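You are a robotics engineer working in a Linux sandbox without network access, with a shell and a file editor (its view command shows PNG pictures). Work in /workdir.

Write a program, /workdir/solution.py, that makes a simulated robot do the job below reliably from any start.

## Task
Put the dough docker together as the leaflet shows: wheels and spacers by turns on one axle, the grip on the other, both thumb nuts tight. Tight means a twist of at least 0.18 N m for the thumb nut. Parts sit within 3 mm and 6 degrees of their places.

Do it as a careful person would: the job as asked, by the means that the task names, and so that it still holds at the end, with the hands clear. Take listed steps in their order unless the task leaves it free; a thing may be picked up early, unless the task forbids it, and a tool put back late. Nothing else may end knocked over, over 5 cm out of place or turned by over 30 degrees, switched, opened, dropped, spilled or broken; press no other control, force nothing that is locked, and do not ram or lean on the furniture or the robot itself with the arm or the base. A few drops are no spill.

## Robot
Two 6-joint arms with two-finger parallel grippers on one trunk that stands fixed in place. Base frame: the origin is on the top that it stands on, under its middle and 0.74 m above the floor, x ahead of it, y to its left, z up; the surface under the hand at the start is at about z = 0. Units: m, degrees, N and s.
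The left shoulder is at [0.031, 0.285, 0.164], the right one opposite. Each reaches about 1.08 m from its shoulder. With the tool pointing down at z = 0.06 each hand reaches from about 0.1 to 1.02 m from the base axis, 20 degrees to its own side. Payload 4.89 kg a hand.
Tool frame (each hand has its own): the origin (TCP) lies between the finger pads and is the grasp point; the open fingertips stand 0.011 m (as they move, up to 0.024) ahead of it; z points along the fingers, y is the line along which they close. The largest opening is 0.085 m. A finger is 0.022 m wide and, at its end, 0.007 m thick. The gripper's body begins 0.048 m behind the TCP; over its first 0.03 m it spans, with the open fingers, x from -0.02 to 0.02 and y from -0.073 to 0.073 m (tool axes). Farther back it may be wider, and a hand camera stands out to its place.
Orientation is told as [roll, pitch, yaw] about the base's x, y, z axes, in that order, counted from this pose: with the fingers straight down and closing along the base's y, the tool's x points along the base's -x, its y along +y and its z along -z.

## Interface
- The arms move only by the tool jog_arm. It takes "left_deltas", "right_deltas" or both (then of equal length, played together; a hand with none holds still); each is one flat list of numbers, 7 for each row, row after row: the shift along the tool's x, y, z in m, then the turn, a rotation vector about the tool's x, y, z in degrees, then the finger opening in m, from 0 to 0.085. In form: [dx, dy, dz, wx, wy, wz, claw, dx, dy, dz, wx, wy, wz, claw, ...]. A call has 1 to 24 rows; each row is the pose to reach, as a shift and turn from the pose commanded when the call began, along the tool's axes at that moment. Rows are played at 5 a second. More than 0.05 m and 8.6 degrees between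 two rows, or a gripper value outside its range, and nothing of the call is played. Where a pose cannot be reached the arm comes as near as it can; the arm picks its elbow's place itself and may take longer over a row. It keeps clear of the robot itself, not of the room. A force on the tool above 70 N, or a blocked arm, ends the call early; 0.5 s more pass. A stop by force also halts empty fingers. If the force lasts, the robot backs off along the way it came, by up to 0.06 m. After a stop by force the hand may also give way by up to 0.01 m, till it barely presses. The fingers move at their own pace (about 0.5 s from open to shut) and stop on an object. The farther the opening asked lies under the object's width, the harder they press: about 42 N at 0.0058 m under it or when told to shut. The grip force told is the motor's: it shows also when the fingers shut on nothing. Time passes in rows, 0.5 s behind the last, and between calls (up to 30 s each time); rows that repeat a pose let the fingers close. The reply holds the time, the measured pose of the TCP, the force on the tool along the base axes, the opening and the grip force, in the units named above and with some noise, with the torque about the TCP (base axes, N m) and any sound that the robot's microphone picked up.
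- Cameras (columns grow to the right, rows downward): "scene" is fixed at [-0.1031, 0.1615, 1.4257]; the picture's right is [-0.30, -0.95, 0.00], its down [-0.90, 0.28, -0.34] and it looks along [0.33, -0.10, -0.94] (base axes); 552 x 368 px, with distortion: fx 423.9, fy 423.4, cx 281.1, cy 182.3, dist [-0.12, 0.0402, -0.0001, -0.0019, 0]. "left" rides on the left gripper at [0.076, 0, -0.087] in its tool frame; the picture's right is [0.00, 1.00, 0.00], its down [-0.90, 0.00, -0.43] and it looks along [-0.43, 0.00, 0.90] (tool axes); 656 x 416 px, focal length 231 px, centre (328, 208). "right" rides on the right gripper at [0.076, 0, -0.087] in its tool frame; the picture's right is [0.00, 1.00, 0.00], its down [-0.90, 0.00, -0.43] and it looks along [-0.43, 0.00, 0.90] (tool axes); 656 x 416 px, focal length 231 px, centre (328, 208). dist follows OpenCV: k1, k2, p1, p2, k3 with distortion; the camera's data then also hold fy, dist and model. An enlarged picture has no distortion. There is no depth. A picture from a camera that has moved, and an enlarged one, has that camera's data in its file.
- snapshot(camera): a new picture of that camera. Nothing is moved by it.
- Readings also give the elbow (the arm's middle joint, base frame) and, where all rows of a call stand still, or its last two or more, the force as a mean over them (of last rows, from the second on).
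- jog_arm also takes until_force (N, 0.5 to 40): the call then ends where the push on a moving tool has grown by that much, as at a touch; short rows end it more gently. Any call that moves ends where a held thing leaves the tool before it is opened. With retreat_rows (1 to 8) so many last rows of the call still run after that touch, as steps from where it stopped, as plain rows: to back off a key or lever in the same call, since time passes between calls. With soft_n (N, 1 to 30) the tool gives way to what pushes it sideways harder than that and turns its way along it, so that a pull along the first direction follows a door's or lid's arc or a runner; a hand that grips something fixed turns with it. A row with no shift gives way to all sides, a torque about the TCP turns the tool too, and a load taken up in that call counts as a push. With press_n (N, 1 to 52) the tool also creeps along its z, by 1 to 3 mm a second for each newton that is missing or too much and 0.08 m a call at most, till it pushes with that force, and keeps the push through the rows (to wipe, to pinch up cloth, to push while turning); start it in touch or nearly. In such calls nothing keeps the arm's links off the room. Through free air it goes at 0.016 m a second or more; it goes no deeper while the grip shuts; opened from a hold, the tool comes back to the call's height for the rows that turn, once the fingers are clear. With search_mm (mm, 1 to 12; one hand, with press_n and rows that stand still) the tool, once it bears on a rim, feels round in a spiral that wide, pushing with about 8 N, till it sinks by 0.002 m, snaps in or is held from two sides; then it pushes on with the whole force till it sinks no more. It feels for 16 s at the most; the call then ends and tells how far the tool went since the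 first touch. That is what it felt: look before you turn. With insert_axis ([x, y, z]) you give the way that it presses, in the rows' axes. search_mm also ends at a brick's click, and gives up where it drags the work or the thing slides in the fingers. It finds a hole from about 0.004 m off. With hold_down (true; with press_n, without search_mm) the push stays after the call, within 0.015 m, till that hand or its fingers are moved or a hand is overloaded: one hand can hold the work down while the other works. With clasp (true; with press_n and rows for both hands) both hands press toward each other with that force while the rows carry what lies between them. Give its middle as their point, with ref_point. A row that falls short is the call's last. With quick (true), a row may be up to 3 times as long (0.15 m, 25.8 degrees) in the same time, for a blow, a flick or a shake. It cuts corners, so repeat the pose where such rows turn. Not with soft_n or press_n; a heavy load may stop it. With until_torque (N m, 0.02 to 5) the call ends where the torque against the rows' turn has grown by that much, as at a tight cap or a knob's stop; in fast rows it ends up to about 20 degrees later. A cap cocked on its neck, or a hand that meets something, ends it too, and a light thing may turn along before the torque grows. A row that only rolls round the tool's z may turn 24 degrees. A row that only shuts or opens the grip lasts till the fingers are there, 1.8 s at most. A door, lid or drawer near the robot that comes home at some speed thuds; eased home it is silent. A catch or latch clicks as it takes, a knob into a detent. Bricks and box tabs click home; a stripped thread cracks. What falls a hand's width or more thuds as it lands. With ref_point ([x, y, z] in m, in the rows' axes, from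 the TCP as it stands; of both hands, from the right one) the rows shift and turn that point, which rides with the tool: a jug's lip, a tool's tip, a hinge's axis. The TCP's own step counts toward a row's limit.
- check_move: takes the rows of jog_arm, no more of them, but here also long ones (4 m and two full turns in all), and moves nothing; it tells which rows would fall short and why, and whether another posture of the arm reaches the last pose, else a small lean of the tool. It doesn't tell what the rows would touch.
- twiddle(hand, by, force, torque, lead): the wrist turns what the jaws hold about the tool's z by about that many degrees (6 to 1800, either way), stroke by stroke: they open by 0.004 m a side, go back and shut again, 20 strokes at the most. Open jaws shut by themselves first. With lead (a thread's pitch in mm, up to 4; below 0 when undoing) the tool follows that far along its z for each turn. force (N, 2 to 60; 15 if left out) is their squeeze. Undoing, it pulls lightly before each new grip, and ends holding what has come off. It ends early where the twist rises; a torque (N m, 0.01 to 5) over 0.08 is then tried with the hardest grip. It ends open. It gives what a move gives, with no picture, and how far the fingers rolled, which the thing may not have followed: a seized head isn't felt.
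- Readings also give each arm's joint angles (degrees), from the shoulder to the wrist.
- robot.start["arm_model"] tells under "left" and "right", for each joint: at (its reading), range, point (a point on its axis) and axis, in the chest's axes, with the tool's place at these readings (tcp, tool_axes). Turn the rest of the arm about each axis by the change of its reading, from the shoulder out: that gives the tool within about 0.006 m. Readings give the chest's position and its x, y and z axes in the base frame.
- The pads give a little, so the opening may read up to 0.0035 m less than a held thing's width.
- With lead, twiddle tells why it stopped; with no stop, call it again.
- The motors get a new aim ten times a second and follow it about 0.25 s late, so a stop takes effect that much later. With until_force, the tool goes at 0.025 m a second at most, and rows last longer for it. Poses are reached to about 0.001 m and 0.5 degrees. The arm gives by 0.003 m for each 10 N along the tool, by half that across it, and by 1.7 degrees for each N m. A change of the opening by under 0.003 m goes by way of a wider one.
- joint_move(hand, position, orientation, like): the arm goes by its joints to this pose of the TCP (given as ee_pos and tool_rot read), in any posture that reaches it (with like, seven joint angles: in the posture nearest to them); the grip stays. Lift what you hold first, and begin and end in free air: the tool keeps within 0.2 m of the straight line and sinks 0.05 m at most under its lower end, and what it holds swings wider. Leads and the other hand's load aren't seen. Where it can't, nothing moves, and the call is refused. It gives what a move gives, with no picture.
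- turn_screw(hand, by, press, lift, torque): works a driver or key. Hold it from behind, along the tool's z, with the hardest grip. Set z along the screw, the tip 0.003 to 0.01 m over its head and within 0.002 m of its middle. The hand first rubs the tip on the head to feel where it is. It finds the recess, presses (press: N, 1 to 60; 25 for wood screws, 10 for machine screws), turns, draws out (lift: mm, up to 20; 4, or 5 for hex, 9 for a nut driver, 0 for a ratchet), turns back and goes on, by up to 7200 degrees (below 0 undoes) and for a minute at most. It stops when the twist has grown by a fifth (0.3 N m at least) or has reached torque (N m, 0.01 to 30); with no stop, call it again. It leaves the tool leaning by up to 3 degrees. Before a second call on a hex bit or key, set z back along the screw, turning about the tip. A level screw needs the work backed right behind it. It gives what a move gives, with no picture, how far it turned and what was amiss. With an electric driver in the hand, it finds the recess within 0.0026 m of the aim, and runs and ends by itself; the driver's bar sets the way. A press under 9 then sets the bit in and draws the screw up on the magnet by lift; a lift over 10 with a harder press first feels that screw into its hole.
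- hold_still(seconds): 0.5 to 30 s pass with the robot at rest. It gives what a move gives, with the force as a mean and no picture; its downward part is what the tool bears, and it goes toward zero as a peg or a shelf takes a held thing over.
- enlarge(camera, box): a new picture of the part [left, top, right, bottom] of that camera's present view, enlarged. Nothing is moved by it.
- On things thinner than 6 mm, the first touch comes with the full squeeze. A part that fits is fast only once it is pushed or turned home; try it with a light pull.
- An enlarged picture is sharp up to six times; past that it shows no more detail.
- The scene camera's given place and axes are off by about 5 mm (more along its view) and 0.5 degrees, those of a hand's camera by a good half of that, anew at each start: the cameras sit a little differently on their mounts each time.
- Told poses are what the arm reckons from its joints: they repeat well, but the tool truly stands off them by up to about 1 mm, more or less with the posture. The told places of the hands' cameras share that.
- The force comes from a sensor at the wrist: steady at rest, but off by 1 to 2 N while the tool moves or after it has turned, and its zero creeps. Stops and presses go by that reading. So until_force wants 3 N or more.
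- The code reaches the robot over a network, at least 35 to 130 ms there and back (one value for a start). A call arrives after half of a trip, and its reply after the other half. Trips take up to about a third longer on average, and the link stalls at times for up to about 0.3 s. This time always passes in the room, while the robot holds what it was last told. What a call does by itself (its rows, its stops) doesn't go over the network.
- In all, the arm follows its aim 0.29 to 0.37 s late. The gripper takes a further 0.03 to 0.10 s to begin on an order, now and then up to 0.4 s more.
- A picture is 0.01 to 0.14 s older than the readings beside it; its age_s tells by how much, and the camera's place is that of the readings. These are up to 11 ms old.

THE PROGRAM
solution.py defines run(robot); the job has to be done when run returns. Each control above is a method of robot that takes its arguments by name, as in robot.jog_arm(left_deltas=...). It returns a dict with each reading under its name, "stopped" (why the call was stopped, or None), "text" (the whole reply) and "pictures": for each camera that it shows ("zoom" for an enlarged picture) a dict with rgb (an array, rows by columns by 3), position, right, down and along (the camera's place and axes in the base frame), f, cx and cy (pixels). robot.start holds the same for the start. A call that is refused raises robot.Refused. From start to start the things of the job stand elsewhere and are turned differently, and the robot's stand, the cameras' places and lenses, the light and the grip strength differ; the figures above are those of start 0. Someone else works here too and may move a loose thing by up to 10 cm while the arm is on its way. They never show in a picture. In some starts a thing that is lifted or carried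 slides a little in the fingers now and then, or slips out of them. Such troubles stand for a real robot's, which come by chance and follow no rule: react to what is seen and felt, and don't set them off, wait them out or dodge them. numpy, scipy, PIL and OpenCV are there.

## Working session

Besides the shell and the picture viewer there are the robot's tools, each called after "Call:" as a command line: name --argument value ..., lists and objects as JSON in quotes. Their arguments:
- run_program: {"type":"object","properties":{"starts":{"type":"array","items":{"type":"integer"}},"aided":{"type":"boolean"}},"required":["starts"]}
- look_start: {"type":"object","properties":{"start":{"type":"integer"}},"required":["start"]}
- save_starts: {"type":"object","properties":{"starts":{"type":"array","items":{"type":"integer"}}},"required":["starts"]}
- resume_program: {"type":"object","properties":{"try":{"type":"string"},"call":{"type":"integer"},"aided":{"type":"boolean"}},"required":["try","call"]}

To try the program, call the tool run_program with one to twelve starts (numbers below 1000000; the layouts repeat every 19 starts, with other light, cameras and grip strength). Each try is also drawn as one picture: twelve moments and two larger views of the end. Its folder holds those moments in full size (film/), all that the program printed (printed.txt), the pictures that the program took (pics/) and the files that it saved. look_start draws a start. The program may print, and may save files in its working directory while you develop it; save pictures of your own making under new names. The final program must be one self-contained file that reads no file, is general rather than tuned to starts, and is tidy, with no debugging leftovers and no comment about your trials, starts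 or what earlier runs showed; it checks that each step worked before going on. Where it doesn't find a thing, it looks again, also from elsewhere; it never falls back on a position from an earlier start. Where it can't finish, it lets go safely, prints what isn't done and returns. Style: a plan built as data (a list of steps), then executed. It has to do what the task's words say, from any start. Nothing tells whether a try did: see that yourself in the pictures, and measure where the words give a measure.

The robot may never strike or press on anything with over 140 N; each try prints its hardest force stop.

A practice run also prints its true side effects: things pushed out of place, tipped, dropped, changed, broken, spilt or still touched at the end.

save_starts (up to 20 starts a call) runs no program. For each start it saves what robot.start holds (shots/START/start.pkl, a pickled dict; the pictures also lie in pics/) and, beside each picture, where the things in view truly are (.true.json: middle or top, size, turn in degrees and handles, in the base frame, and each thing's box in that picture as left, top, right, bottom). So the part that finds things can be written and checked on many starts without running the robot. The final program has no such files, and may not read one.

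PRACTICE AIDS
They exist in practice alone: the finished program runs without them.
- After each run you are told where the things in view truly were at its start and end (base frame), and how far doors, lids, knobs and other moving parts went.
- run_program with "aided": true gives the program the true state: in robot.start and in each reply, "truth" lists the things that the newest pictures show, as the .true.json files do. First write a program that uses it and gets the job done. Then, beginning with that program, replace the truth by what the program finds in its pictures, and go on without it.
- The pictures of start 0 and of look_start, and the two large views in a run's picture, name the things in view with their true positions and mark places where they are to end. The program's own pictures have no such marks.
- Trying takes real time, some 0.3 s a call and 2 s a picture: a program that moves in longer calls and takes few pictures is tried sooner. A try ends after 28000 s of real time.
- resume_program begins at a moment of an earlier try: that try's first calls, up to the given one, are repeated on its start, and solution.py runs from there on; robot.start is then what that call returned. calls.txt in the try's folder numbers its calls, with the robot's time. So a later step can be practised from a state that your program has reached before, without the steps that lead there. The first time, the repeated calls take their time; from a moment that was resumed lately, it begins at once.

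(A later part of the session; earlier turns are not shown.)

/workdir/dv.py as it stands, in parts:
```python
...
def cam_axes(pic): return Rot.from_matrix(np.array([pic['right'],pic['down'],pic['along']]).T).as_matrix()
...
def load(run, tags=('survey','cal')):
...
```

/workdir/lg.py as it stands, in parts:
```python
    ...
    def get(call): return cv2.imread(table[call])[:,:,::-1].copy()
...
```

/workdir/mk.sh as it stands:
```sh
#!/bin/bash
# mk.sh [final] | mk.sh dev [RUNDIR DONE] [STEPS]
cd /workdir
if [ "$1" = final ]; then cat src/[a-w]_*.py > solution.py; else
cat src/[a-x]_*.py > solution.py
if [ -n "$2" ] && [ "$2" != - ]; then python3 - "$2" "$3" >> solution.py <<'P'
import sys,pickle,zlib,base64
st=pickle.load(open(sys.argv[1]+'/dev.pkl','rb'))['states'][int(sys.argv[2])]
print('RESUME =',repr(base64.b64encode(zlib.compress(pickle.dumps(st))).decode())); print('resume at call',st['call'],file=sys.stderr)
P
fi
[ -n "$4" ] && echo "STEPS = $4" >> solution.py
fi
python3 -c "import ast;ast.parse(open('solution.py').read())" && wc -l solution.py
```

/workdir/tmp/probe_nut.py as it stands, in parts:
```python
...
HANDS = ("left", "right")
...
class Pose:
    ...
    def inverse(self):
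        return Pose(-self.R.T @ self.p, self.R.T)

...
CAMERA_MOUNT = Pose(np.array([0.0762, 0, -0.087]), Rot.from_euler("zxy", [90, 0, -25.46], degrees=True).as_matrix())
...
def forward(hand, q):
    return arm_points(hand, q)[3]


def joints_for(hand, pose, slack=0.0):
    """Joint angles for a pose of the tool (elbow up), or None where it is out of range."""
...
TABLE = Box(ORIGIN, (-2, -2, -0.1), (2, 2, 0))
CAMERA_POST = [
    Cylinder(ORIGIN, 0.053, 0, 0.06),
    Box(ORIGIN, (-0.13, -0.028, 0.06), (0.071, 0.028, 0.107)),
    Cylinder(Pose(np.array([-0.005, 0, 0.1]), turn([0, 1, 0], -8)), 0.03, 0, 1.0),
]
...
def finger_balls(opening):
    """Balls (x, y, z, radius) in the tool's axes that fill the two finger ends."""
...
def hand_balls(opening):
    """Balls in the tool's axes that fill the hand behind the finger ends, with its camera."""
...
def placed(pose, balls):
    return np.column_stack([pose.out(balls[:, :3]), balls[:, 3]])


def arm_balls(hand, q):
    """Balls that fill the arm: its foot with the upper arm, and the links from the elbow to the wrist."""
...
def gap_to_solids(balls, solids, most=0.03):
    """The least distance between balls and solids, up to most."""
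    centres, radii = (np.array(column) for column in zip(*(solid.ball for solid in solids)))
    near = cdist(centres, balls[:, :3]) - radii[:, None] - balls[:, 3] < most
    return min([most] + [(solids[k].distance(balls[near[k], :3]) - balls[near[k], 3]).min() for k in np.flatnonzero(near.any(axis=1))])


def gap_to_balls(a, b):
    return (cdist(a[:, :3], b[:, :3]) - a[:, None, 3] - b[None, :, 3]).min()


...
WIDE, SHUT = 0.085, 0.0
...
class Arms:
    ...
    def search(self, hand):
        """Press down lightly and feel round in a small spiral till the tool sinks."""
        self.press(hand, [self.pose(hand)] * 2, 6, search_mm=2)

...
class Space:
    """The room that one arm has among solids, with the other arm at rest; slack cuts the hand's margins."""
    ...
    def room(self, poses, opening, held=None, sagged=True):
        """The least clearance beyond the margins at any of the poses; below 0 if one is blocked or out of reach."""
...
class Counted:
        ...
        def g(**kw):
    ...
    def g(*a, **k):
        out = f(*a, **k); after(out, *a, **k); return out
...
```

```bash
cd /workdir && ./mk.sh final && cat > t43.py <<'E'
from lg import *
import re, collections
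G=pickle.load(open('runs/040_start169/guard.pkl','rb'))
def gaps(hand,q,oq):
    a=forward(hand,q); near,far=arm_balls(hand,q); hb=placed(a,np.vstack([hand_balls(WIDE),finger_balls(WIDE)]))
    D=cdist(hb[:,:3],far[:,:3])-hb[:,None,3]-far[None,:,3]; d=D[:,:13]; i,j=np.unravel_index(d.argmin(),d.shape)
    sp=Space(hand,CAMERA_POST+[TABLE],oq)
    return dict(fore=d.min()*1000,ij=(int(i),int(j)),near=gap_to_balls(np.vstack([far[-5:],hb]),near)*1000,post=gap_to_solids(np.vstack([near[3:],far,hb]),CAMERA_POST,0.2)*1000,other=gap_to_balls(np.vstack([near,far,hb]),sp.other)*1000,room=sp.room([a],WIDE)*1000)
why=collections.Counter(); bad=[]; good=[]
for hand,qs,text,oq in G:
    m=re.search(r'fall short: row ([\d, ]+) \(row (\d+): ([^;]+); short by ([\d.]+) m and ([\d.]+)',text)
    if not m:
        if 'short' in text: print(text)
        good+=[(hand,q,gaps(hand,q,oq)) for q in qs[-3:] if q is not None]; continue
    why[m.group(3)]+=1
    k=int(m.group(2))-1
    if 'body' in m.group(3) and qs[k] is not None: bad.append((hand,qs[k],gaps(hand,qs[k],oq),float(m.group(4)),float(m.group(5))))
print(why)
pickle.dump((bad,good),open('tmp/guard2.pkl','wb'))
B=[b for b in bad if b[2]['room']>0]
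print(len(bad),len(B))
for b in sorted(B,key=lambda b:-b[2]['fore']): print(b[0][0],b[1].round(),{k:(round(v) if k!='ij' else v) for k,v in b[2].items()},b[3:])
for key in ('fore','near','post','other'):
    print(key,np.sort([g[2][key] for g in good])[[0,1,2,5,10,20,50,100,200]].round())
E
python3 t43.py | cut -c1-200 | head -150
```

```text
2144 solution.py
Counter({"the arm would meet the robot's body": 171, 'joint 6 at its end (1 is at the shoulder)': 71, 'the arm would meet the other arm': 15, "the arm can't take that pose from this posture": 1})
171 137
r [-34. -41. 147.  90.  95. 132.] {'fore': 77, 'ij': (18, 11), 'near': 11, 'post': 52, 'other': 187, 'room': 1} (0.026, 20.0)
r [-38. -46. 137.  75.  95. 147.] {'fore': 77, 'ij': (17, 11), 'near': 13, 'post': 29, 'other': 166, 'room': 7} (0.012, 193.0)
l [-81. -45. 128.  42.  94.  -4.] {'fore': 77, 'ij': (18, 11), 'near': 14, 'post': 42, 'other': 166, 'room': 7} (0.018, 9.0)
r [ 12. -54. 135.  72.  93. 136.] {'fore': 77, 'ij': (18, 11), 'near': 14, 'post': 165, 'other': 350, 'room': 8} (0.005, 2.0)
r [-30. -17. 130.  50.  93.  -2.] {'fore': 77, 'ij': (18, 11), 'near': 8, 'post': 156, 'other': 279, 'room': 2} (0.014, 5.0)
r [ 18. -35. 139.  72.  92.  -3.] {'fore': 76, 'ij': (18, 11), 'near': 13, 'post': 165, 'other': 353, 'room': 7} (0.015, 2.0)
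r [ 52. -45. 157. 107.  97. -58.] {'fore': 76, 'ij': (17, 11), 'near': 13, 'post': 149, 'other': 322, 'room': 3} (0.03, 8.0)
l [ 19. -55. 151.  95.  89.  44.] {'fore': 76, 'ij': (18, 11), 'near': 15, 'post': 165, 'other': 365, 'room': 5} (0.007, 1.0)
l [ 21. -31. 143.  76.  88.   2.] {'fore': 76, 'ij': (18, 11), 'near': 9, 'post': 162, 'other': 354, 'room': 2} (0.017, 2.0)
r [ -3.   4. 141.  79.  98.  -4.] {'fore': 76, 'ij': (17, 11), 'near': 14, 'post': 166, 'other': 342, 'room': 7} (0.012, 3.0)
r [-28. -63. 155. 100.  88. 165.] {'fore': 76, 'ij': (18, 11), 'near': 12, 'post': 106, 'other': 239, 'room': 2} (0.017, 329.0)
r [ 39. -63. 142.  81.  88. -39.] {'fore': 75, 'ij': (18, 11), 'near': 15, 'post': 176, 'other': 324, 'room': 9} (0.014, 3.0)
r [ 24. -44. 132.  61.  99. -17.] {'fore': 75, 'ij': (17, 11), 'near': 8, 'post': 168, 'other': 335, 'room': 2} (0.013, 3.0)
r [-57. -35. 130.  52.  86.   4.] {'fore': 75, 'ij': (18, 11), 'near': 10, 'post': 77, 'other': 185, 'room': 4} (0.007, 3.0)
r [-62. -41. 149.  97. 100. 107.] {'fore': 75, 'ij': (17, 11), 'near': 17, 'post': 54, 'other': 162, 'room': 7} (0.007, 5.0)
l [  -8.  -58.  128.   44.   84. -168.] {'fore': 75, 'ij': (18, 11), 'near': 17, 'post': 168, 'other': 348, 'room': 11} (0.022, 10.0)
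r [  5. -12. 128.  48. 101.  -5.] {'fore': 74, 'ij': (17, 11), 'near': 12, 'post': 166, 'other': 326, 'room': 6} (0.013, 5.0)
r [-43. -42. 127.  66. 101. 149.] {'fore': 74, 'ij': (17, 11), 'near': 58, 'post': 26, 'other': 161, 'room': 11} (0.006, 182.0)
r [-78. -18. 128.  49.  82.   1.] {'fore': 74, 'ij': (18, 11), 'near': 12, 'post': 200, 'other': 335, 'room': 6} (0.003, 4.0)
r [ 12. -60. 139.  79.  81. -83.] {'fore': 74, 'ij': (18, 11), 'near': 14, 'post': 166, 'other': 353, 'room': 8} (0.005, 2.0)
l [-109.  -33.  127.   59.  102.   92.] {'fore': 74, 'ij': (17, 11), 'near': 46, 'post': 184, 'other': 274, 'room': 30} (0.013, 193.0)
r [-62. -30. 128.  45.  79.   4.] {'fore': 74, 'ij': (18, 11), 'near': 14, 'post': 118, 'other': 222, 'room': 8} (0.011, 7.0)
r [-65. -45. 134.  67.  79.  25.] {'fore': 73, 'ij': (18, 11), 'near': 6, 'post': 32, 'other': 147, 'room': 0} (0.005, 5.0)
r [-54. -42. 126.  45.  79.  14.] {'fore': 73, 'ij': (18, 11), 'near': 22, 'post': 25, 'other': 148, 'room': 10} (0.003, 1.0)
r [-62.  -4. 140.  75. 103.  -9.] {'fore': 73, 'ij': (17, 11), 'near': 14, 'post': 200, 'other': 407, 'room': 7} (0.013, 4.0)
r [-60. -30. 145.  87. 103. 143.] {'fore': 73, 'ij': (17, 11), 'near': 20, 'post': 117, 'other': 219, 'room': 10} (0.018, 246.0)
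r [ 44. -51. 147.  93.  78.  79.] {'fore': 73, 'ij': (18, 11), 'near': 14, 'post': 95, 'other': 308, 'room': 4} (0.02, 2.0)
r [-44. -39. 129.  54.  78.  16.] {'fore': 73, 'ij': (18, 11), 'near': 13, 'post': 38, 'other': 169, 'room': 7} (0.004, 2.0)
l [ 33. -21. 143.  84. 104. 135.] {'fore': 73, 'ij': (17, 11), 'near': 10, 'post': 142, 'other': 332, 'room': 0} (0.026, 11.0)
l [-29. -44. 153. 101.  77.  57.] {'fore': 73, 'ij': (18, 11), 'near': 15, 'post': 75, 'other': 206, 'room': 5} (0.02, 7.0)
l [  20.  -39.  144.   87.   77. -135.] {'fore': 73, 'ij': (18, 11), 'near': 19, 'post': 134, 'other': 355, 'room': 9} (0.007, 3.0)
l [ -52.  -32.  138.   76.   76. -158.] {'fore': 73, 'ij': (18, 11), 'near': 15, 'post': 88, 'other': 201, 'room': 9} (0.007, 5.0)
r [-12. -42. 129.  47. 104. 147.] {'fore': 73, 'ij': (17, 11), 'near': 12, 'post': 159, 'other': 286, 'room': 5} (0.024, 16.0)
r [ -3. -48. 154. 105.  76.  84.] {'fore': 73, 'ij': (18, 11), 'near': 19, 'post': 165, 'other': 353, 'room': 9} (0.01, 3.0)
l [ 53. -40. 151.  98. 105. 120.] {'fore': 73, 'ij': (17, 11), 'near': 16, 'post': 120, 'other': 294, 'room': 6} (0.026, 6.0)
r [ -55.  -30.  145.   87.   74. -144.] {'fore': 72, 'ij': (18, 11), 'near': 19, 'post': 101, 'other': 210, 'room': 9} (0.004, 2.0)
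r [ 10. -37. 146.  89.  74.  37.] {'fore': 72, 'ij': (18, 11), 'near': 19, 'post': 154, 'other': 359, 'room': 9} (0.01, 1.0)
r [ -2. -19. 128.  48.  74.  -1.] {'fore': 72, 'ij': (18, 11), 'near': 13, 'post': 165, 'other': 312, 'room': 7} (0.016, 4.0)
r [ -62.  -40.  130.   54.   73. -141.] {'fore': 72, 'ij': (18, 11), 'near': 14, 'post': 58, 'other': 166, 'room': 8} (0.005, 4.0)
l [-39. -19. 140.  79. 106. 149.] {'fore': 72, 'ij': (17, 11), 'near': 19, 'post': 150, 'other': 267, 'room': 13} (0.017, 237.0)
l [-21.   6. 138.  72.  71.   6.] {'fore': 72, 'ij': (18, 11), 'near': 10, 'post': 182, 'other': 383, 'room': 3} (0.012, 4.0)
r [-24. -54. 132.  58.  71.  42.] {'fore': 72, 'ij': (18, 11), 'near': 10, 'post': 111, 'other': 237, 'room': 4} (0.012, 4.0)
r [ 18. -25. 154.  96.  70.  27.] {'fore': 72, 'ij': (18, 11), 'near': 14, 'post': 100, 'other': 353, 'room': 4} (0.023, 3.0)
l [  -9.   -9.  149.   91.   69. -152.] {'fore': 71, 'ij': (18, 11), 'near': 22, 'post': 169, 'other': 314, 'room': 12} (0.034, 12.0)
r [-80. -46. 131.  65. 108. 108.] {'fore': 71, 'ij': (17, 11), 'near': 29, 'post': 33, 'other': 162, 'room': 18} (0.016, 230.0)
r [-47.  -0. 135.  63.  68.   7.] {'fore': 71, 'ij': (18, 11), 'near': 9, 'post': 200, 'other': 403, 'room': 3} (0.005, 4.0)
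l [ -6. -35. 157. 103.  67.  49.] {'fore': 71, 'ij': (18, 11), 'near': 15, 'post': 167, 'other': 309, 'room': 5} (0.029, 5.0)
l [-19. -59. 138.  69.  67.  40.] {'fore': 71, 'ij': (18, 11), 'near': 7, 'post': 144, 'other': 281, 'room': 1} (0.019, 5.0)
r [-48. -29. 134.  58.  67.   1.] {'fore': 71, 'ij': (18, 11), 'near': 6, 'post': 97, 'other': 213, 'room': 0} (0.008, 5.0)
l [-66. -41. 131.  64. 109. 134.] {'fore': 71, 'ij': (17, 11), 'near': 22, 'post': 57, 'other': 168, 'room': 16} (0.015, 251.0)
r [-37. -26. 145.  84.  64.  32.] {'fore': 70, 'ij': (18, 11), 'near': 19, 'post': 106, 'other': 232, 'room': 9} (0.003, 1.0)
r [ -29.  -41.  136.   53.   61. -141.] {'fore': 70, 'ij': (18, 11), 'near': 22, 'post': 72, 'other': 205, 'room': 14} (0.004, 2.0)
r [ -34.  -30.  137.   54.   60. -149.] {'fore': 69, 'ij': (18, 11), 'near': 18, 'post': 89, 'other': 219, 'room': 8} (0.008, 4.0)
l [ 39. -57. 130.  46. 112. 145.] {'fore': 69, 'ij': (17, 11), 'near': 17, 'post': 189, 'other': 309, 'room': 11} (0.018, 7.0)
l [ 14.  -0. 144.  84. 111. -12.] {'fore': 69, 'ij': (11, 11), 'near': 22, 'post': 165, 'other': 328, 'room': 15} (0.004, 1.0)
l [-34. -58. 153. 102. 114.  73.] {'fore': 69, 'ij': (16, 11), 'near': 18, 'post': 52, 'other': 186, 'room': 8} (0.004, 2.0)
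r [-26. -38. 141.  64.  55.   5.] {'fore': 69, 'ij': (18, 11), 'near': 12, 'post': 90, 'other': 223, 'room': 2} (0.009, 3.0)
r [-15. -49. 133.  61. 115.  74.] {'fore': 68, 'ij': (16, 11), 'near': 28, 'post': 158, 'other': 281, 'room': 22} (0.004, 2.0)
l [ -87.  -43.  151.   77.   51. -120.] {'fore': 68, 'ij': (18, 11), 'near': 12, 'post': 68, 'other': 181, 'room': 2} (0.004, 2.0)
r [ -66.  -44.  158.   94.   51. -119.] {'fore': 68, 'ij': (18, 11), 'near': 12, 'post': 36, 'other': 152, 'room': 2} (0.006, 3.0)
l [-14. -47. 143.  58.  50.   9.] {'fore': 68, 'ij': (18, 11), 'near': 11, 'post': 159, 'other': 282, 'room': 1} (0.046, 11.0)
r [ 45. -29. 131.  44. 117. 164.] {'fore': 66, 'ij': (16, 11), 'near': 11, 'post': 153, 'other': 276, 'room': 4} (0.01, 8.0)
l [ 31. -46. 131.  50. 118. 136.] {'fore': 64, 'ij': (16, 11), 'near': 20, 'post': 175, 'other': 311, 'room': 14} (0.012, 7.0)
r [-135.  -29.  128.   48.  106.  -15.] {'fore': 63, 'ij': (10, 10), 'near': 17, 'post': 200, 'other': 373, 'room': 11} (0.006, 3.0)
r [-34. -18. 132.  54. 119. 151.] {'fore': 63, 'ij': (16, 11), 'near': 12, 'post': 156, 'other': 276, 'room': 6} (0.006, 6.0)
r [ 15. -41. 134.  56. 119.  91.] {'fore': 63, 'ij': (16, 11), 'near': 24, 'post': 165, 'other': 350, 'room': 18} (0.015, 7.0)
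l [ 21. -35. 133.  57. 121. 149.] {'fore': 62, 'ij': (16, 11), 'near': 10, 'post': 166, 'other': 341, 'room': 4} (0.016, 15.0)
r [-29. -31. 143.  79. 109. -28.] {'fore': 62, 'ij': (10, 11), 'near': 6, 'post': 94, 'other': 227, 'room': 0} (0.01, 2.0)
l [ 30. -42. 128.  47. 105. -19.] {'fore': 60, 'ij': (11, 10), 'near': 18, 'post': 175, 'other': 313, 'room': 12} (0.018, 5.0)
l [  94.   -1.  151.  157.  124. -102.] {'fore': 58, 'ij': (16, 11), 'near': 73, 'post': 7, 'other': 291, 'room': 6} (0.043, 298.0)
l [-11.  -3. 137.  68. 125. 166.] {'fore': 58, 'ij': (16, 11), 'near': 15, 'post': 171, 'other': 328, 'room': 8} (0.005, 6.0)
r [  60.   12.  155.  207.  125. -146.] {'fore': 58, 'ij': (16, 11), 'near': 47, 'post': 88, 'other': 261, 'room': 30} (0.01, 83.0)
l [ 93. -22. 141.  78. 125. 147.] {'fore': 57, 'ij': (14, 11), 'near': 14, 'post': 99, 'other': 283, 'room': 8} (0.006, 3.0)
r [-25.  -4. 148.  90. 115. -17.] {'fore': 57, 'ij': (10, 11), 'near': 13, 'post': 188, 'other': 340, 'room': 7} (0.018, 4.0)
l [ 93. -55. 140.  76. 125. 105.] {'fore': 57, 'ij': (16, 11), 'near': 13, 'post': 200, 'other': 348, 'room': 7} (0.011, 6.0)
l [ 97. -18. 137.  67. 126. 155.] {'fore': 56, 'ij': (16, 11), 'near': 9, 'post': 103, 'other': 285, 'room': 2} (0.015, 13.0)
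r [  8. -34. 133.  59. 125. 120.] {'fore': 56, 'ij': (14, 11), 'near': 23, 'post': 166, 'other': 372, 'room': 17} (0.004, 4.0)
l [ 35. -48. 137.  62. 128.  89.] {'fore': 54, 'ij': (16, 11), 'near': 19, 'post': 182, 'other': 305, 'room': 13} (0.003, 2.0)
l [-17. -31. 155. 104. 126. 123.] {'fore': 54, 'ij': (14, 11), 'near': 7, 'post': 130, 'other': 263, 'room': 0} (0.015, 10.0)
r [ 79. -64. 133.  62. 113. -74.] {'fore': 52, 'ij': (11, 12), 'near': 12, 'post': 200, 'other': 369, 'room': 5} (0.021, 12.0)
r [  79.    3.  152.  174.  133. -111.] {'fore': 50, 'ij': (16, 11), 'near': 67, 'post': 37, 'other': 250, 'room': 25} (0.022, 110.0)
l [  80.   15.  155.  181.  137. -105.] {'fore': 46, 'ij': (16, 11), 'near': 45, 'post': 36, 'other': 283, 'room': 30} (0.018, 147.0)
l [  72.   20.  149.  215.  136. -130.] {'fore': 46, 'ij': (4, 12), 'near': 91, 'post': 35, 'other': 210, 'room': 20} (0.019, 88.0)
r [  70.   34.  146.  227.  139. -145.] {'fore': 39, 'ij': (16, 10), 'near': 112, 'post': 25, 'other': 189, 'room': 11} (0.017, 83.0)
l [  90.  -38.  151.  128.  142. -108.] {'fore': 39, 'ij': (4, 12), 'near': 75, 'post': 118, 'other': 306, 'room': 30} (0.011, 124.0)
l [-78. -31. 132.  56. 120. -24.] {'fore': 37, 'ij': (11, 10), 'near': 12, 'post': 124, 'other': 245, 'room': 6} (0.011, 3.0)
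r [ 63. -32. 135.  66. 120. -33.] {'fore': 37, 'ij': (10, 11), 'near': 9, 'post': 89, 'other': 235, 'room': 3} (0.014, 9.0)
r [  88.  -12.  151.  160.  143. -111.] {'fore': 35, 'ij': (5, 12), 'near': 76, 'post': 62, 'other': 257, 'room': 30} (0.016, 88.0)
r [ -9. -49. 133.  64. 119. -51.] {'fore': 35, 'ij': (10, 12), 'near': 21, 'post': 169, 'other': 317, 'room': 15} (0.005, 2.0)
l [ 88. -22. 135.  65. 123. -25.] {'fore': 34, 'ij': (11, 11), 'near': 16, 'post': 65, 'other': 244, 'room': 10} (0.008, 6.0)
l [109. -48. 145.  75. 142. 117.] {'fore': 32, 'ij': (14, 12), 'near': 16, 'post': 200, 'other': 391, 'room': 8} (0.004, 4.0)
l [ 28.  -4. 146.  90. 124. -24.] {'fore': 32, 'ij': (11, 11), 'near': 8, 'post': 172, 'other': 350, 'room': 2} (0.018, 9.0)
l [ 97.  -4. 151.  98. 141. 146.] {'fore': 30, 'ij': (14, 11), 'near': 15, 'post': 131, 'other': 375, 'room': 5} (0.003, 3.0)
r [ 44. -13. 136. 126. 150.  86.] {'fore': 28, 'ij': (4, 12), 'near': 155, 'post': 161, 'other': 251, 'room': 30} (0.006, 2.0)
r [ 27. -12. 140. 123. 151.  89.] {'fore': 28, 'ij': (4, 12), 'near': 136, 'post': 171, 'other': 345, 'room': 30} (0.004, 2.0)
r [ 43.  18. 107. 127. 146.  66.] {'fore': 27, 'ij': (4, 12), 'near': 258, 'post': 164, 'other': 252, 'room': 30} (0.005, 1.0)
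l [ 45.  -6. 141. 138. 150.  78.] {'fore': 25, 'ij': (5, 12), 'near': 130, 'post': 152, 'other': 252, 'room': 30} (0.022, 7.0)
r [ 38.  21. 129. 155. 147.  63.] {'fore': 24, 'ij': (4, 12), 'near': 190, 'post': 172, 'other': 272, 'room': 30} (0.008, 2.0)
l [ 54. -19. 152. 136. 148.  67.] {'fore': 24, 'ij': (5, 12), 'near': 69, 'post': 104, 'other': 269, 'room': 30} (0.01, 4.0)
r [  59.   22.  139.  181.  149. -108.] {'fore': 23, 'ij': (5, 12), 'near': 147, 'post': 67, 'other': 189, 'room': 30} (0.018, 4.0)
r [ 47.  22. 107. 132. 149.  66.] {'fore': 23, 'ij': (4, 12), 'near': 260, 'post': 151, 'other': 214, 'room': 30} (0.031, 4.0)
l [ 53.  -4. 138. 150. 148.  51.] {'fore': 22, 'ij': (5, 12), 'near': 149, 'post': 118, 'other': 206, 'room': 30} (0.014, 3.0)
r [  58.   40.  113.  167.  151. -106.] {'fore': 21, 'ij': (5, 12), 'near': 250, 'post': 61, 'other': 81, 'room': 30} (0.046, 8.0)
l [   6.   -8.  153.  175.  149. -116.] {'fore': 21, 'ij': (4, 12), 'near': 57, 'post': 167, 'other': 326, 'room': 30} (0.008, 4.0)
r [  61.    5.  121.  147.  149. -114.] {'fore': 21, 'ij': (5, 12), 'near': 220, 'post': 80, 'other': 119, 'room': 30} (0.04, 8.0)
l [ 15. -52. 137.  68. 126. -53.] {'fore': 21, 'ij': (10, 12), 'near': 16, 'post': 165, 'other': 349, 'room': 9} (0.011, 6.0)
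r [ 59. -44. 136.  66. 126. -40.] {'fore': 20, 'ij': (10, 12), 'near': 11, 'post': 124, 'other': 260, 'room': 4} (0.017, 16.0)
r [ 45. -20. 156. 170. 149.  45.] {'fore': 20, 'ij': (4, 12), 'near': 43, 'post': 142, 'other': 293, 'room': 30} (0.009, 3.0)
l [  43.   25.  132.  186.  150. -117.] {'fore': 20, 'ij': (4, 12), 'near': 182, 'post': 124, 'other': 249, 'room': 30} (0.017, 4.0)
r [ 47.  -8. 147. 177. 150.  47.] {'fore': 19, 'ij': (4, 12), 'near': 100, 'post': 139, 'other': 261, 'room': 30} (0.014, 4.0)
r [103. -25. 136.  65. 128. -31.] {'fore': 19, 'ij': (10, 12), 'near': 14, 'post': 144, 'other': 305, 'room': 8} (0.01, 9.0)
l [ 12. -18. 143. 150. 150.  62.] {'fore': 19, 'ij': (5, 12), 'near': 118, 'post': 166, 'other': 349, 'room': 30} (0.012, 8.0)
l [ 16. -35. 134.  60. 127. -35.] {'fore': 19, 'ij': (11, 12), 'near': 17, 'post': 165, 'other': 355, 'room': 11} (0.007, 6.0)
r [   8.  -22.  151.  145.  153. -104.] {'fore': 18, 'ij': (5, 12), 'near': 74, 'post': 166, 'other': 344, 'room': 30} (0.009, 8.0)
l [ 55.  24. 116. 162. 150.  55.] {'fore': 18, 'ij': (5, 12), 'near': 240, 'post': 129, 'other': 137, 'room': 30} (0.049, 7.0)
r [ -8.   5. 149. 105. 129. -29.] {'fore': 18, 'ij': (10, 12), 'near': 19, 'post': 168, 'other': 351, 'room': 13} (0.018, 6.0)
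r [101.  26. 155. 177. 153. -86.] {'fore': 18, 'ij': (11, 12), 'near': 47, 'post': 25, 'other': 277, 'room': 20} (0.039, 307.0)
l [ 28.  25. 141. 192. 150.  53.] {'fore': 18, 'ij': (5, 12), 'near': 136, 'post': 172, 'other': 294, 'room': 30} (0.011, 3.0)
l [   8.    7.  157.  195.  151. -125.] {'fore': 17, 'ij': (4, 12), 'near': 37, 'post': 166, 'other': 331, 'room': 30} (0.007, 3.0)
l [  2.   9. 146. 165. 152.  71.] {'fore': 17, 'ij': (5, 12), 'near': 101, 'post': 165, 'other': 342, 'room': 30} (0.011, 11.0)
l [ 87.  37. 151. 239. 151.  35.] {'fore': 17, 'ij': (16, 10), 'near': 85, 'post': 19, 'other': 193, 'room': 14} (0.015, 3.0)
l [ 82.  -5. 146. 184. 152.  44.] {'fore': 17, 'ij': (5, 12), 'near': 105, 'post': 44, 'other': 218, 'room': 29} (0.031, 6.0)
r [ 41.  -6. 130. 128. 156. -94.] {'fore': 16, 'ij': (5, 12), 'near': 183, 'post': 178, 'other': 257, 'room': 30} (0.033, 10.0)
l [  38.    9.  133.  166.  152. -112.] {'fore': 16, 'ij': (4, 12), 'near': 173, 'post': 187, 'other': 279, 'room': 30} (0.042, 11.0)
l [ 64.  22. 133. 152. 158. -87.] {'fore': 16, 'ij': (4, 12), 'near': 171, 'post': 42, 'other': 150, 'room': 27} (0.049, 12.0)
l [ 88.  29. 156. 212. 152.  61.] {'fore': 15, 'ij': (5, 12), 'near': 41, 'post': 30, 'other': 241, 'room': 25} (0.007, 2.0)
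r [  20.   23.  146.  198.  153. -116.] {'fore': 14, 'ij': (5, 12), 'near': 111, 'post': 166, 'other': 319, 'room': 30} (0.02, 8.0)
l [ 72.  25. 157. 208. 153.  62.] {'fore': 14, 'ij': (5, 12), 'near': 35, 'post': 58, 'other': 238, 'room': 30} (0.018, 5.0)
r [-13. -42. 135.  63. 129. -45.] {'fore': 14, 'ij': (10, 12), 'near': 18, 'post': 155, 'other': 282, 'room': 12} (0.008, 4.0)
l [ 30. -44. 138.  67. 130. -43.] {'fore': 12, 'ij': (11, 12), 'near': 11, 'post': 174, 'other': 317, 'room': 5} (0.01, 9.0)
l [ 44.  16. 128. 173. 154.  51.] {'fore': 12, 'ij': (5, 12), 'near': 197, 'post': 161, 'other': 237, 'room': 30} (0.065, 14.0)
r [  6.  29. 148. 214. 155.  51.] {'fore': 10, 'ij': (4, 12), 'near': 100, 'post': 167, 'other': 382, 'room': 30} (0.018, 8.0)
r [ 65.  37.  82. 107. 157. -78.] {'fore': 9, 'ij': (11, 12), 'near': 276, 'post': 69, 'other': 38, 'room': 13} (0.005, 1.0)
l [ 26.  -4. 126. 111. 158. -78.] {'fore': 9, 'ij': (10, 12), 'near': 200, 'post': 169, 'other': 345, 'room': 30} (0.004, 1.0)
r [112. -45. 149.  88. 145. -70.] {'fore': -1, 'ij': (11, 12), 'near': 25, 'post': 176, 'other': 392, 'room': 15} (0.01, 184.0)
l [125. -22. 136.  54. 145. -25.] {'fore': -16, 'ij': (11, 12), 'near': 42, 'post': 172, 'other': 322, 'room': 30} (0.011, 184.0)
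r [ 90.  -4. 151.  89. 147. -28.] {'fore': -21, 'ij': (10, 12), 'near': 12, 'post': 110, 'other': 362, 'room': 2} (0.003, 3.0)
fore [-35. -30. -29. -28. -25. -22. -15.  -7.   6.]
near [ 3.  3.  6.  6. 10. 14. 20. 28. 40.]
post [-10.  -3.  -2.   0.   2.   4.   7.  12.  23.]
other [18. 18. 19. 20. 23. 25. 30. 36. 68.]
```

```bash
cd /workdir && cat > t44.py <<'E'
from lg import *
import os
for run in sorted(glob.glob('runs/03[1-48]_start*')):
    out=[]
    for f in glob.glob(run+'/pics/*.json'):
        if '/000_' in f or 'scene' in f or 'true' in f: continue
        pic=json.load(open(f)); t=Pose(np.array(pic['position']),cam_axes(pic))@CAMERA_MOUNT.inverse()
        hands=[h for h in HANDS if h in f or h in str(pic.get('camera',''))] or HANDS
        qs=[(h,joints_for(h,t,5)) for h in hands]; qs=[(h,q) for h,q in qs if q is not None]
        if qs and min(q[4] for h,q in qs)>138: out.append((os.path.basename(f)[:8],[(h[0],q.round()) for h,q in qs]))
    print(run,int(run.split('start')[1])%19,out)
E
python3 t44.py | cut -c1-400; cat runs/038_start169/pics/569_zoom.json | head -30
```

```text
runs/031_start133 0 []
runs/031_start135 2 []
runs/031_start140 7 []
runs/031_start147 14 []
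runs/031_start148 15 [('426_left', [('l', array([  79.,   24.,  156.,  198.,  148., -111.]))])]
runs/031_start149 16 [('758_left', [('l', array([  64.,   29.,  147.,  202.,  146., -119.]))])]
runs/031_start150 17 [('550_left', [('l', array([ 89.,  17., 152., 171., 150., -92.]))])]
runs/032_start135 2 []
runs/033_start152 0 []
runs/033_start153 1 []
runs/033_start154 2 []
runs/033_start155 3 [('478_righ', [('r', array([  83.,   25.,  153.,  216.,  140., -135.]))])]
runs/033_start156 4 []
runs/033_start157 5 []
runs/033_start158 6 [('285_zoom', [('r', array([ 58.,  67.,  35.,  12., 144.,  -0.]))]), ('284_zoom', [('r', array([ 58.,  67.,  35.,  12., 144.,  -0.]))])]
runs/034_start159 7 []
runs/034_start160 8 []
runs/034_start161 9 []
runs/034_start162 10 []
runs/034_start163 11 []
runs/034_start164 12 []
runs/034_start165 13 []
runs/038_start166 14 []
runs/038_start167 15 [('376_left', [('l', array([  80.,   24.,  156.,  197.,  149., -110.]))])]
runs/038_start168 16 [('649_left', [('l', array([  65.,   27.,  147.,  198.,  147., -117.]))])]
runs/038_start169 17 [('497_left', [('l', array([ 90.,  15., 152., 167., 150., -90.]))])]
runs/038_start170 18 []
runs/038_start171 0 []
runs/038_start172 1 []
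{"position": [0.3518, 0.1154, 0.2772], "right": [0.0602, -0.9982, 0.0013], "down": [-0.8985, -0.0535, 0.4357], "along": [-0.4348, -0.0274, -0.9001], "f": 509.1, "cx": 330.2, "cy": 136.5, "age_s": 0.026}
```

```bash
cd /workdir && cat > t45.py <<'E'
from lg import *
bad,good=pickle.load(open('tmp/guard2.pkl','rb'))
def pair(hand,q):
    a=forward(hand,q); near,far=arm_balls(hand,q); hb=np.vstack([far[-5:],placed(a,np.vstack([hand_balls(WIDE),finger_balls(WIDE)]))])
    D=cdist(hb[:,:3],near[:,:3])-hb[:,None,3]-near[None,:,3]; i,j=np.unravel_index(D.argmin(),D.shape)
    return int(i),int(j),D.min()*1000
import collections
T=collections.defaultdict(lambda:([],[]))
for b in bad:
    if b[4]<30 and b[1][4]<144:
        i,j,d=pair(b[0],b[1]); T[(i,'foot' if j<3 else 'sh' if j<5 else 'up' if j<14 else 'cap')][0].append(round(d))
for g in good:
    i,j,d=pair(g[0],g[1])
    if d<40: T[(i,'foot' if j<3 else 'sh' if j<5 else 'up' if j<14 else 'cap')][1].append(round(d))
for k in sorted(T): print(k,'bad',sorted(T[k][0]),'good',sorted(T[k][1])[:14])
print('q5 of good',np.sort([g[1][4] for g in good])[-30:].round())
print('bad q5>140',sorted((round(b[1][4]),round(b[1][5]),round(b[2]['near'])) for b in bad if b[1][4]>140 and b[4]<30))
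print([(g[1].round(),round(g[2]['fore'])) for g in good if g[2]['fore']<-10][:20])
E
python3 t45.py
```

```text
(2, 'sh') bad [] good [24, 30, 30, 31, 31, 31, 32, 34, 34, 34, 35, 35, 36, 36]
(2, 'up') bad [113, 149, 242] good [34]
(5, 'cap') bad [] good [9, 26, 40]
(5, 'foot') bad [172] good [25, 25, 26, 31, 31, 32, 33, 38]
(5, 'sh') bad [8, 9, 11, 12, 14, 19, 19] good [15, 19, 20, 21, 28, 33, 40]
(6, 'foot') bad [15] good []
(6, 'sh') bad [9, 10, 18, 19] good [12, 20, 25, 26, 28, 28, 34, 36, 37, 39]
(7, 'cap') bad [] good [6, 15, 21, 35, 38]
(7, 'foot') bad [] good [16, 17, 19, 28, 29]
(7, 'sh') bad [17, 19, 22] good [19, 22, 28, 29, 29, 34, 34, 35, 36, 38, 39]
(8, 'cap') bad [12, 15] good [21, 25, 32, 39]
(8, 'sh') bad [11, 15, 15, 16, 18] good [14, 38, 38]
(8, 'up') bad [] good [39]
(9, 'sh') bad [12] good []
(10, 'cap') bad [] good [18, 18, 19, 20, 27]
(10, 'sh') bad [] good [29, 37, 37, 39]
(15, 'sh') bad [7, 9, 10, 14] good [10, 13, 17, 18, 19, 20, 23, 25, 31, 32, 34, 35, 36, 37]
(15, 'up') bad [268] good []
(16, 'cap') bad [] good [18]
(16, 'sh') bad [13] good [6, 6, 7, 9, 10, 11, 13, 22, 23, 38, 40]
(18, 'sh') bad [6] good [38]
(21, 'sh') bad [] good [20, 34]
(23, 'up') bad [] good [32, 38]
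(26, 'foot') bad [] good [37]
(26, 'sh') bad [] good [14, 22, 23, 29, 30]
(26, 'up') bad [] good [29]
(27, 'foot') bad [7, 9] good []
(27, 'sh') bad [4, 7] good [6, 15, 21, 22, 23, 27, 30, 39]
(35, 'sh') bad [] good [30, 32]
(36, 'sh') bad [] good [22, 31]
(37, 'sh') bad [9] good []
(46, 'cap') bad [9, 19] good []
(46, 'foot') bad [4, 4] good []
(46, 'sh') bad [6, 6, 9, 9] good [18, 19, 22, 27, 28, 30, 31, 36]
(47, 'cap') bad [7] good [20, 26]
(47, 'foot') bad [16] good [15, 26, 36]
(47, 'sh') bad [5, 9, 14, 22] good [3, 14, 19, 23, 34]
(54, 'sh') bad [12] good [32]
(54, 'up') bad [14] good []
(55, 'sh') bad [8] good []
(56, 'foot') bad [11, 16, 17] good [33]
(56, 'sh') bad [-4, -3, 1, 3, 4, 5, 10, 10, 12, 13, 13, 14, 14, 15, 16] good [10, 11, 15, 19, 20, 35, 40]
(56, 'up') bad [18, 22] good []
(57, 'foot') bad [9, 11, 14, 15, 18] good []
(57, 'sh') bad [12, 12, 17, 21] good [13, 15, 15, 20, 27, 34, 39]
(58, 'foot') bad [24, 28] good []
(58, 'sh') bad [5] good []
(58, 'up') bad [17] good []
(59, 'cap') bad [10] good []
(59, 'foot') bad [13, 19, 22] good [27]
(59, 'sh') bad [13, 17] good [30]
(59, 'up') bad [] good [21]
(60, 'foot') bad [8, 14, 16, 23, 164] good []
(60, 'sh') bad [6, 11, 12] good [13, 24, 25, 28, 29, 30, 38, 38, 38]
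(60, 'up') bad [12] good []
(61, 'foot') bad [4, 13, 14, 19] good [19, 32]
(61, 'sh') bad [5, 6, 8, 10, 14, 14, 15, 15, 20] good [3, 7, 16, 16, 18, 25, 26, 28, 35, 36, 36, 37]
q5 of good [152. 153. 153. 153. 153. 153. 153. 153. 153. 153. 154. 154. 154. 154. 155. 155. 155. 155. 156. 156. 156. 157. 157. 158. 158. 158. 158. 159. 159. 159.]
bad q5>140 [(140, -66, 113), (141, 146, 15), (142, 117, 16), (144, 119, 172), (146, 66, 258), (147, -28, 12), (147, 63, 190), (148, 51, 149), (148, 67, 69), (149, -116, 57), (149, -114, 220), (149, -108, 147), (149, 45, 43), (149, 66, 260), (150, -117, 182), (150, 47, 100), (150, 53, 136), (150, 55, 240), (150, 62, 118), (150, 78, 130), (150, 86, 155), (151, -125, 37), (151, -106, 250), (151, 35, 85), (151, 89, 136), (152, -112, 173), (152, 44, 105), (152, 61, 41), (152, 71, 101), (153, -116, 111), (153, -104, 74), (153, -94, 100), (153, 62, 35), (154, 51, 197), (155, 51, 100), (156, -94, 183), (157, -78, 276), (158, -87, 171), (158, -78, 200)]
[(array([ 34.,  17., 131., 119., 143., -55.]), -13), (array([ 57.,  31., 107.,  90., 145., -36.]), -18), (array([ 59., -19., 131.,  83., 144., -56.]), -14), (array([ 45.,  29.,  99.,  89., 145., -42.]), -18), (array([ 54.,  36.,  96.,  89., 151., -43.]), -28), (array([ 46.,   9., 127., 108., 146., -50.]), -19), (array([ 55.,  14., 127., 110., 153., -52.]), -25), (array([ 65.,  19., 128., 112., 159., -53.]), -24), (array([ 44.,   6., 112.,  81., 143., -46.]), -14), (array([ 52., -42., 137.,  57., 142., -43.]), -11), (array([ 62., -43., 138.,  54., 147., -44.]), -22), (array([ 68., -14., 130.,  77., 142., -45.]), -11), (array([ 67.,   1., 119.,  61., 147., -26.]), -19), (array([ 55.,  47.,  81.,  79., 145., -35.]), -18), (array([ 58.,   9., 106.,  82., 147., -52.]), -19), (array([ 14.,  -2., 122.,  71.,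 142., -35.]), -13), (array([ 38.,   5., 130., 109., 145., -56.]), -14), (array([ 43.,   7., 131., 110., 148., -58.]), -17), (array([ 53.,  32.,  88.,  73., 143., -34.]), -15), (array([ 61.,  38.,  85.,  71., 148., -34.]), -23)]
```

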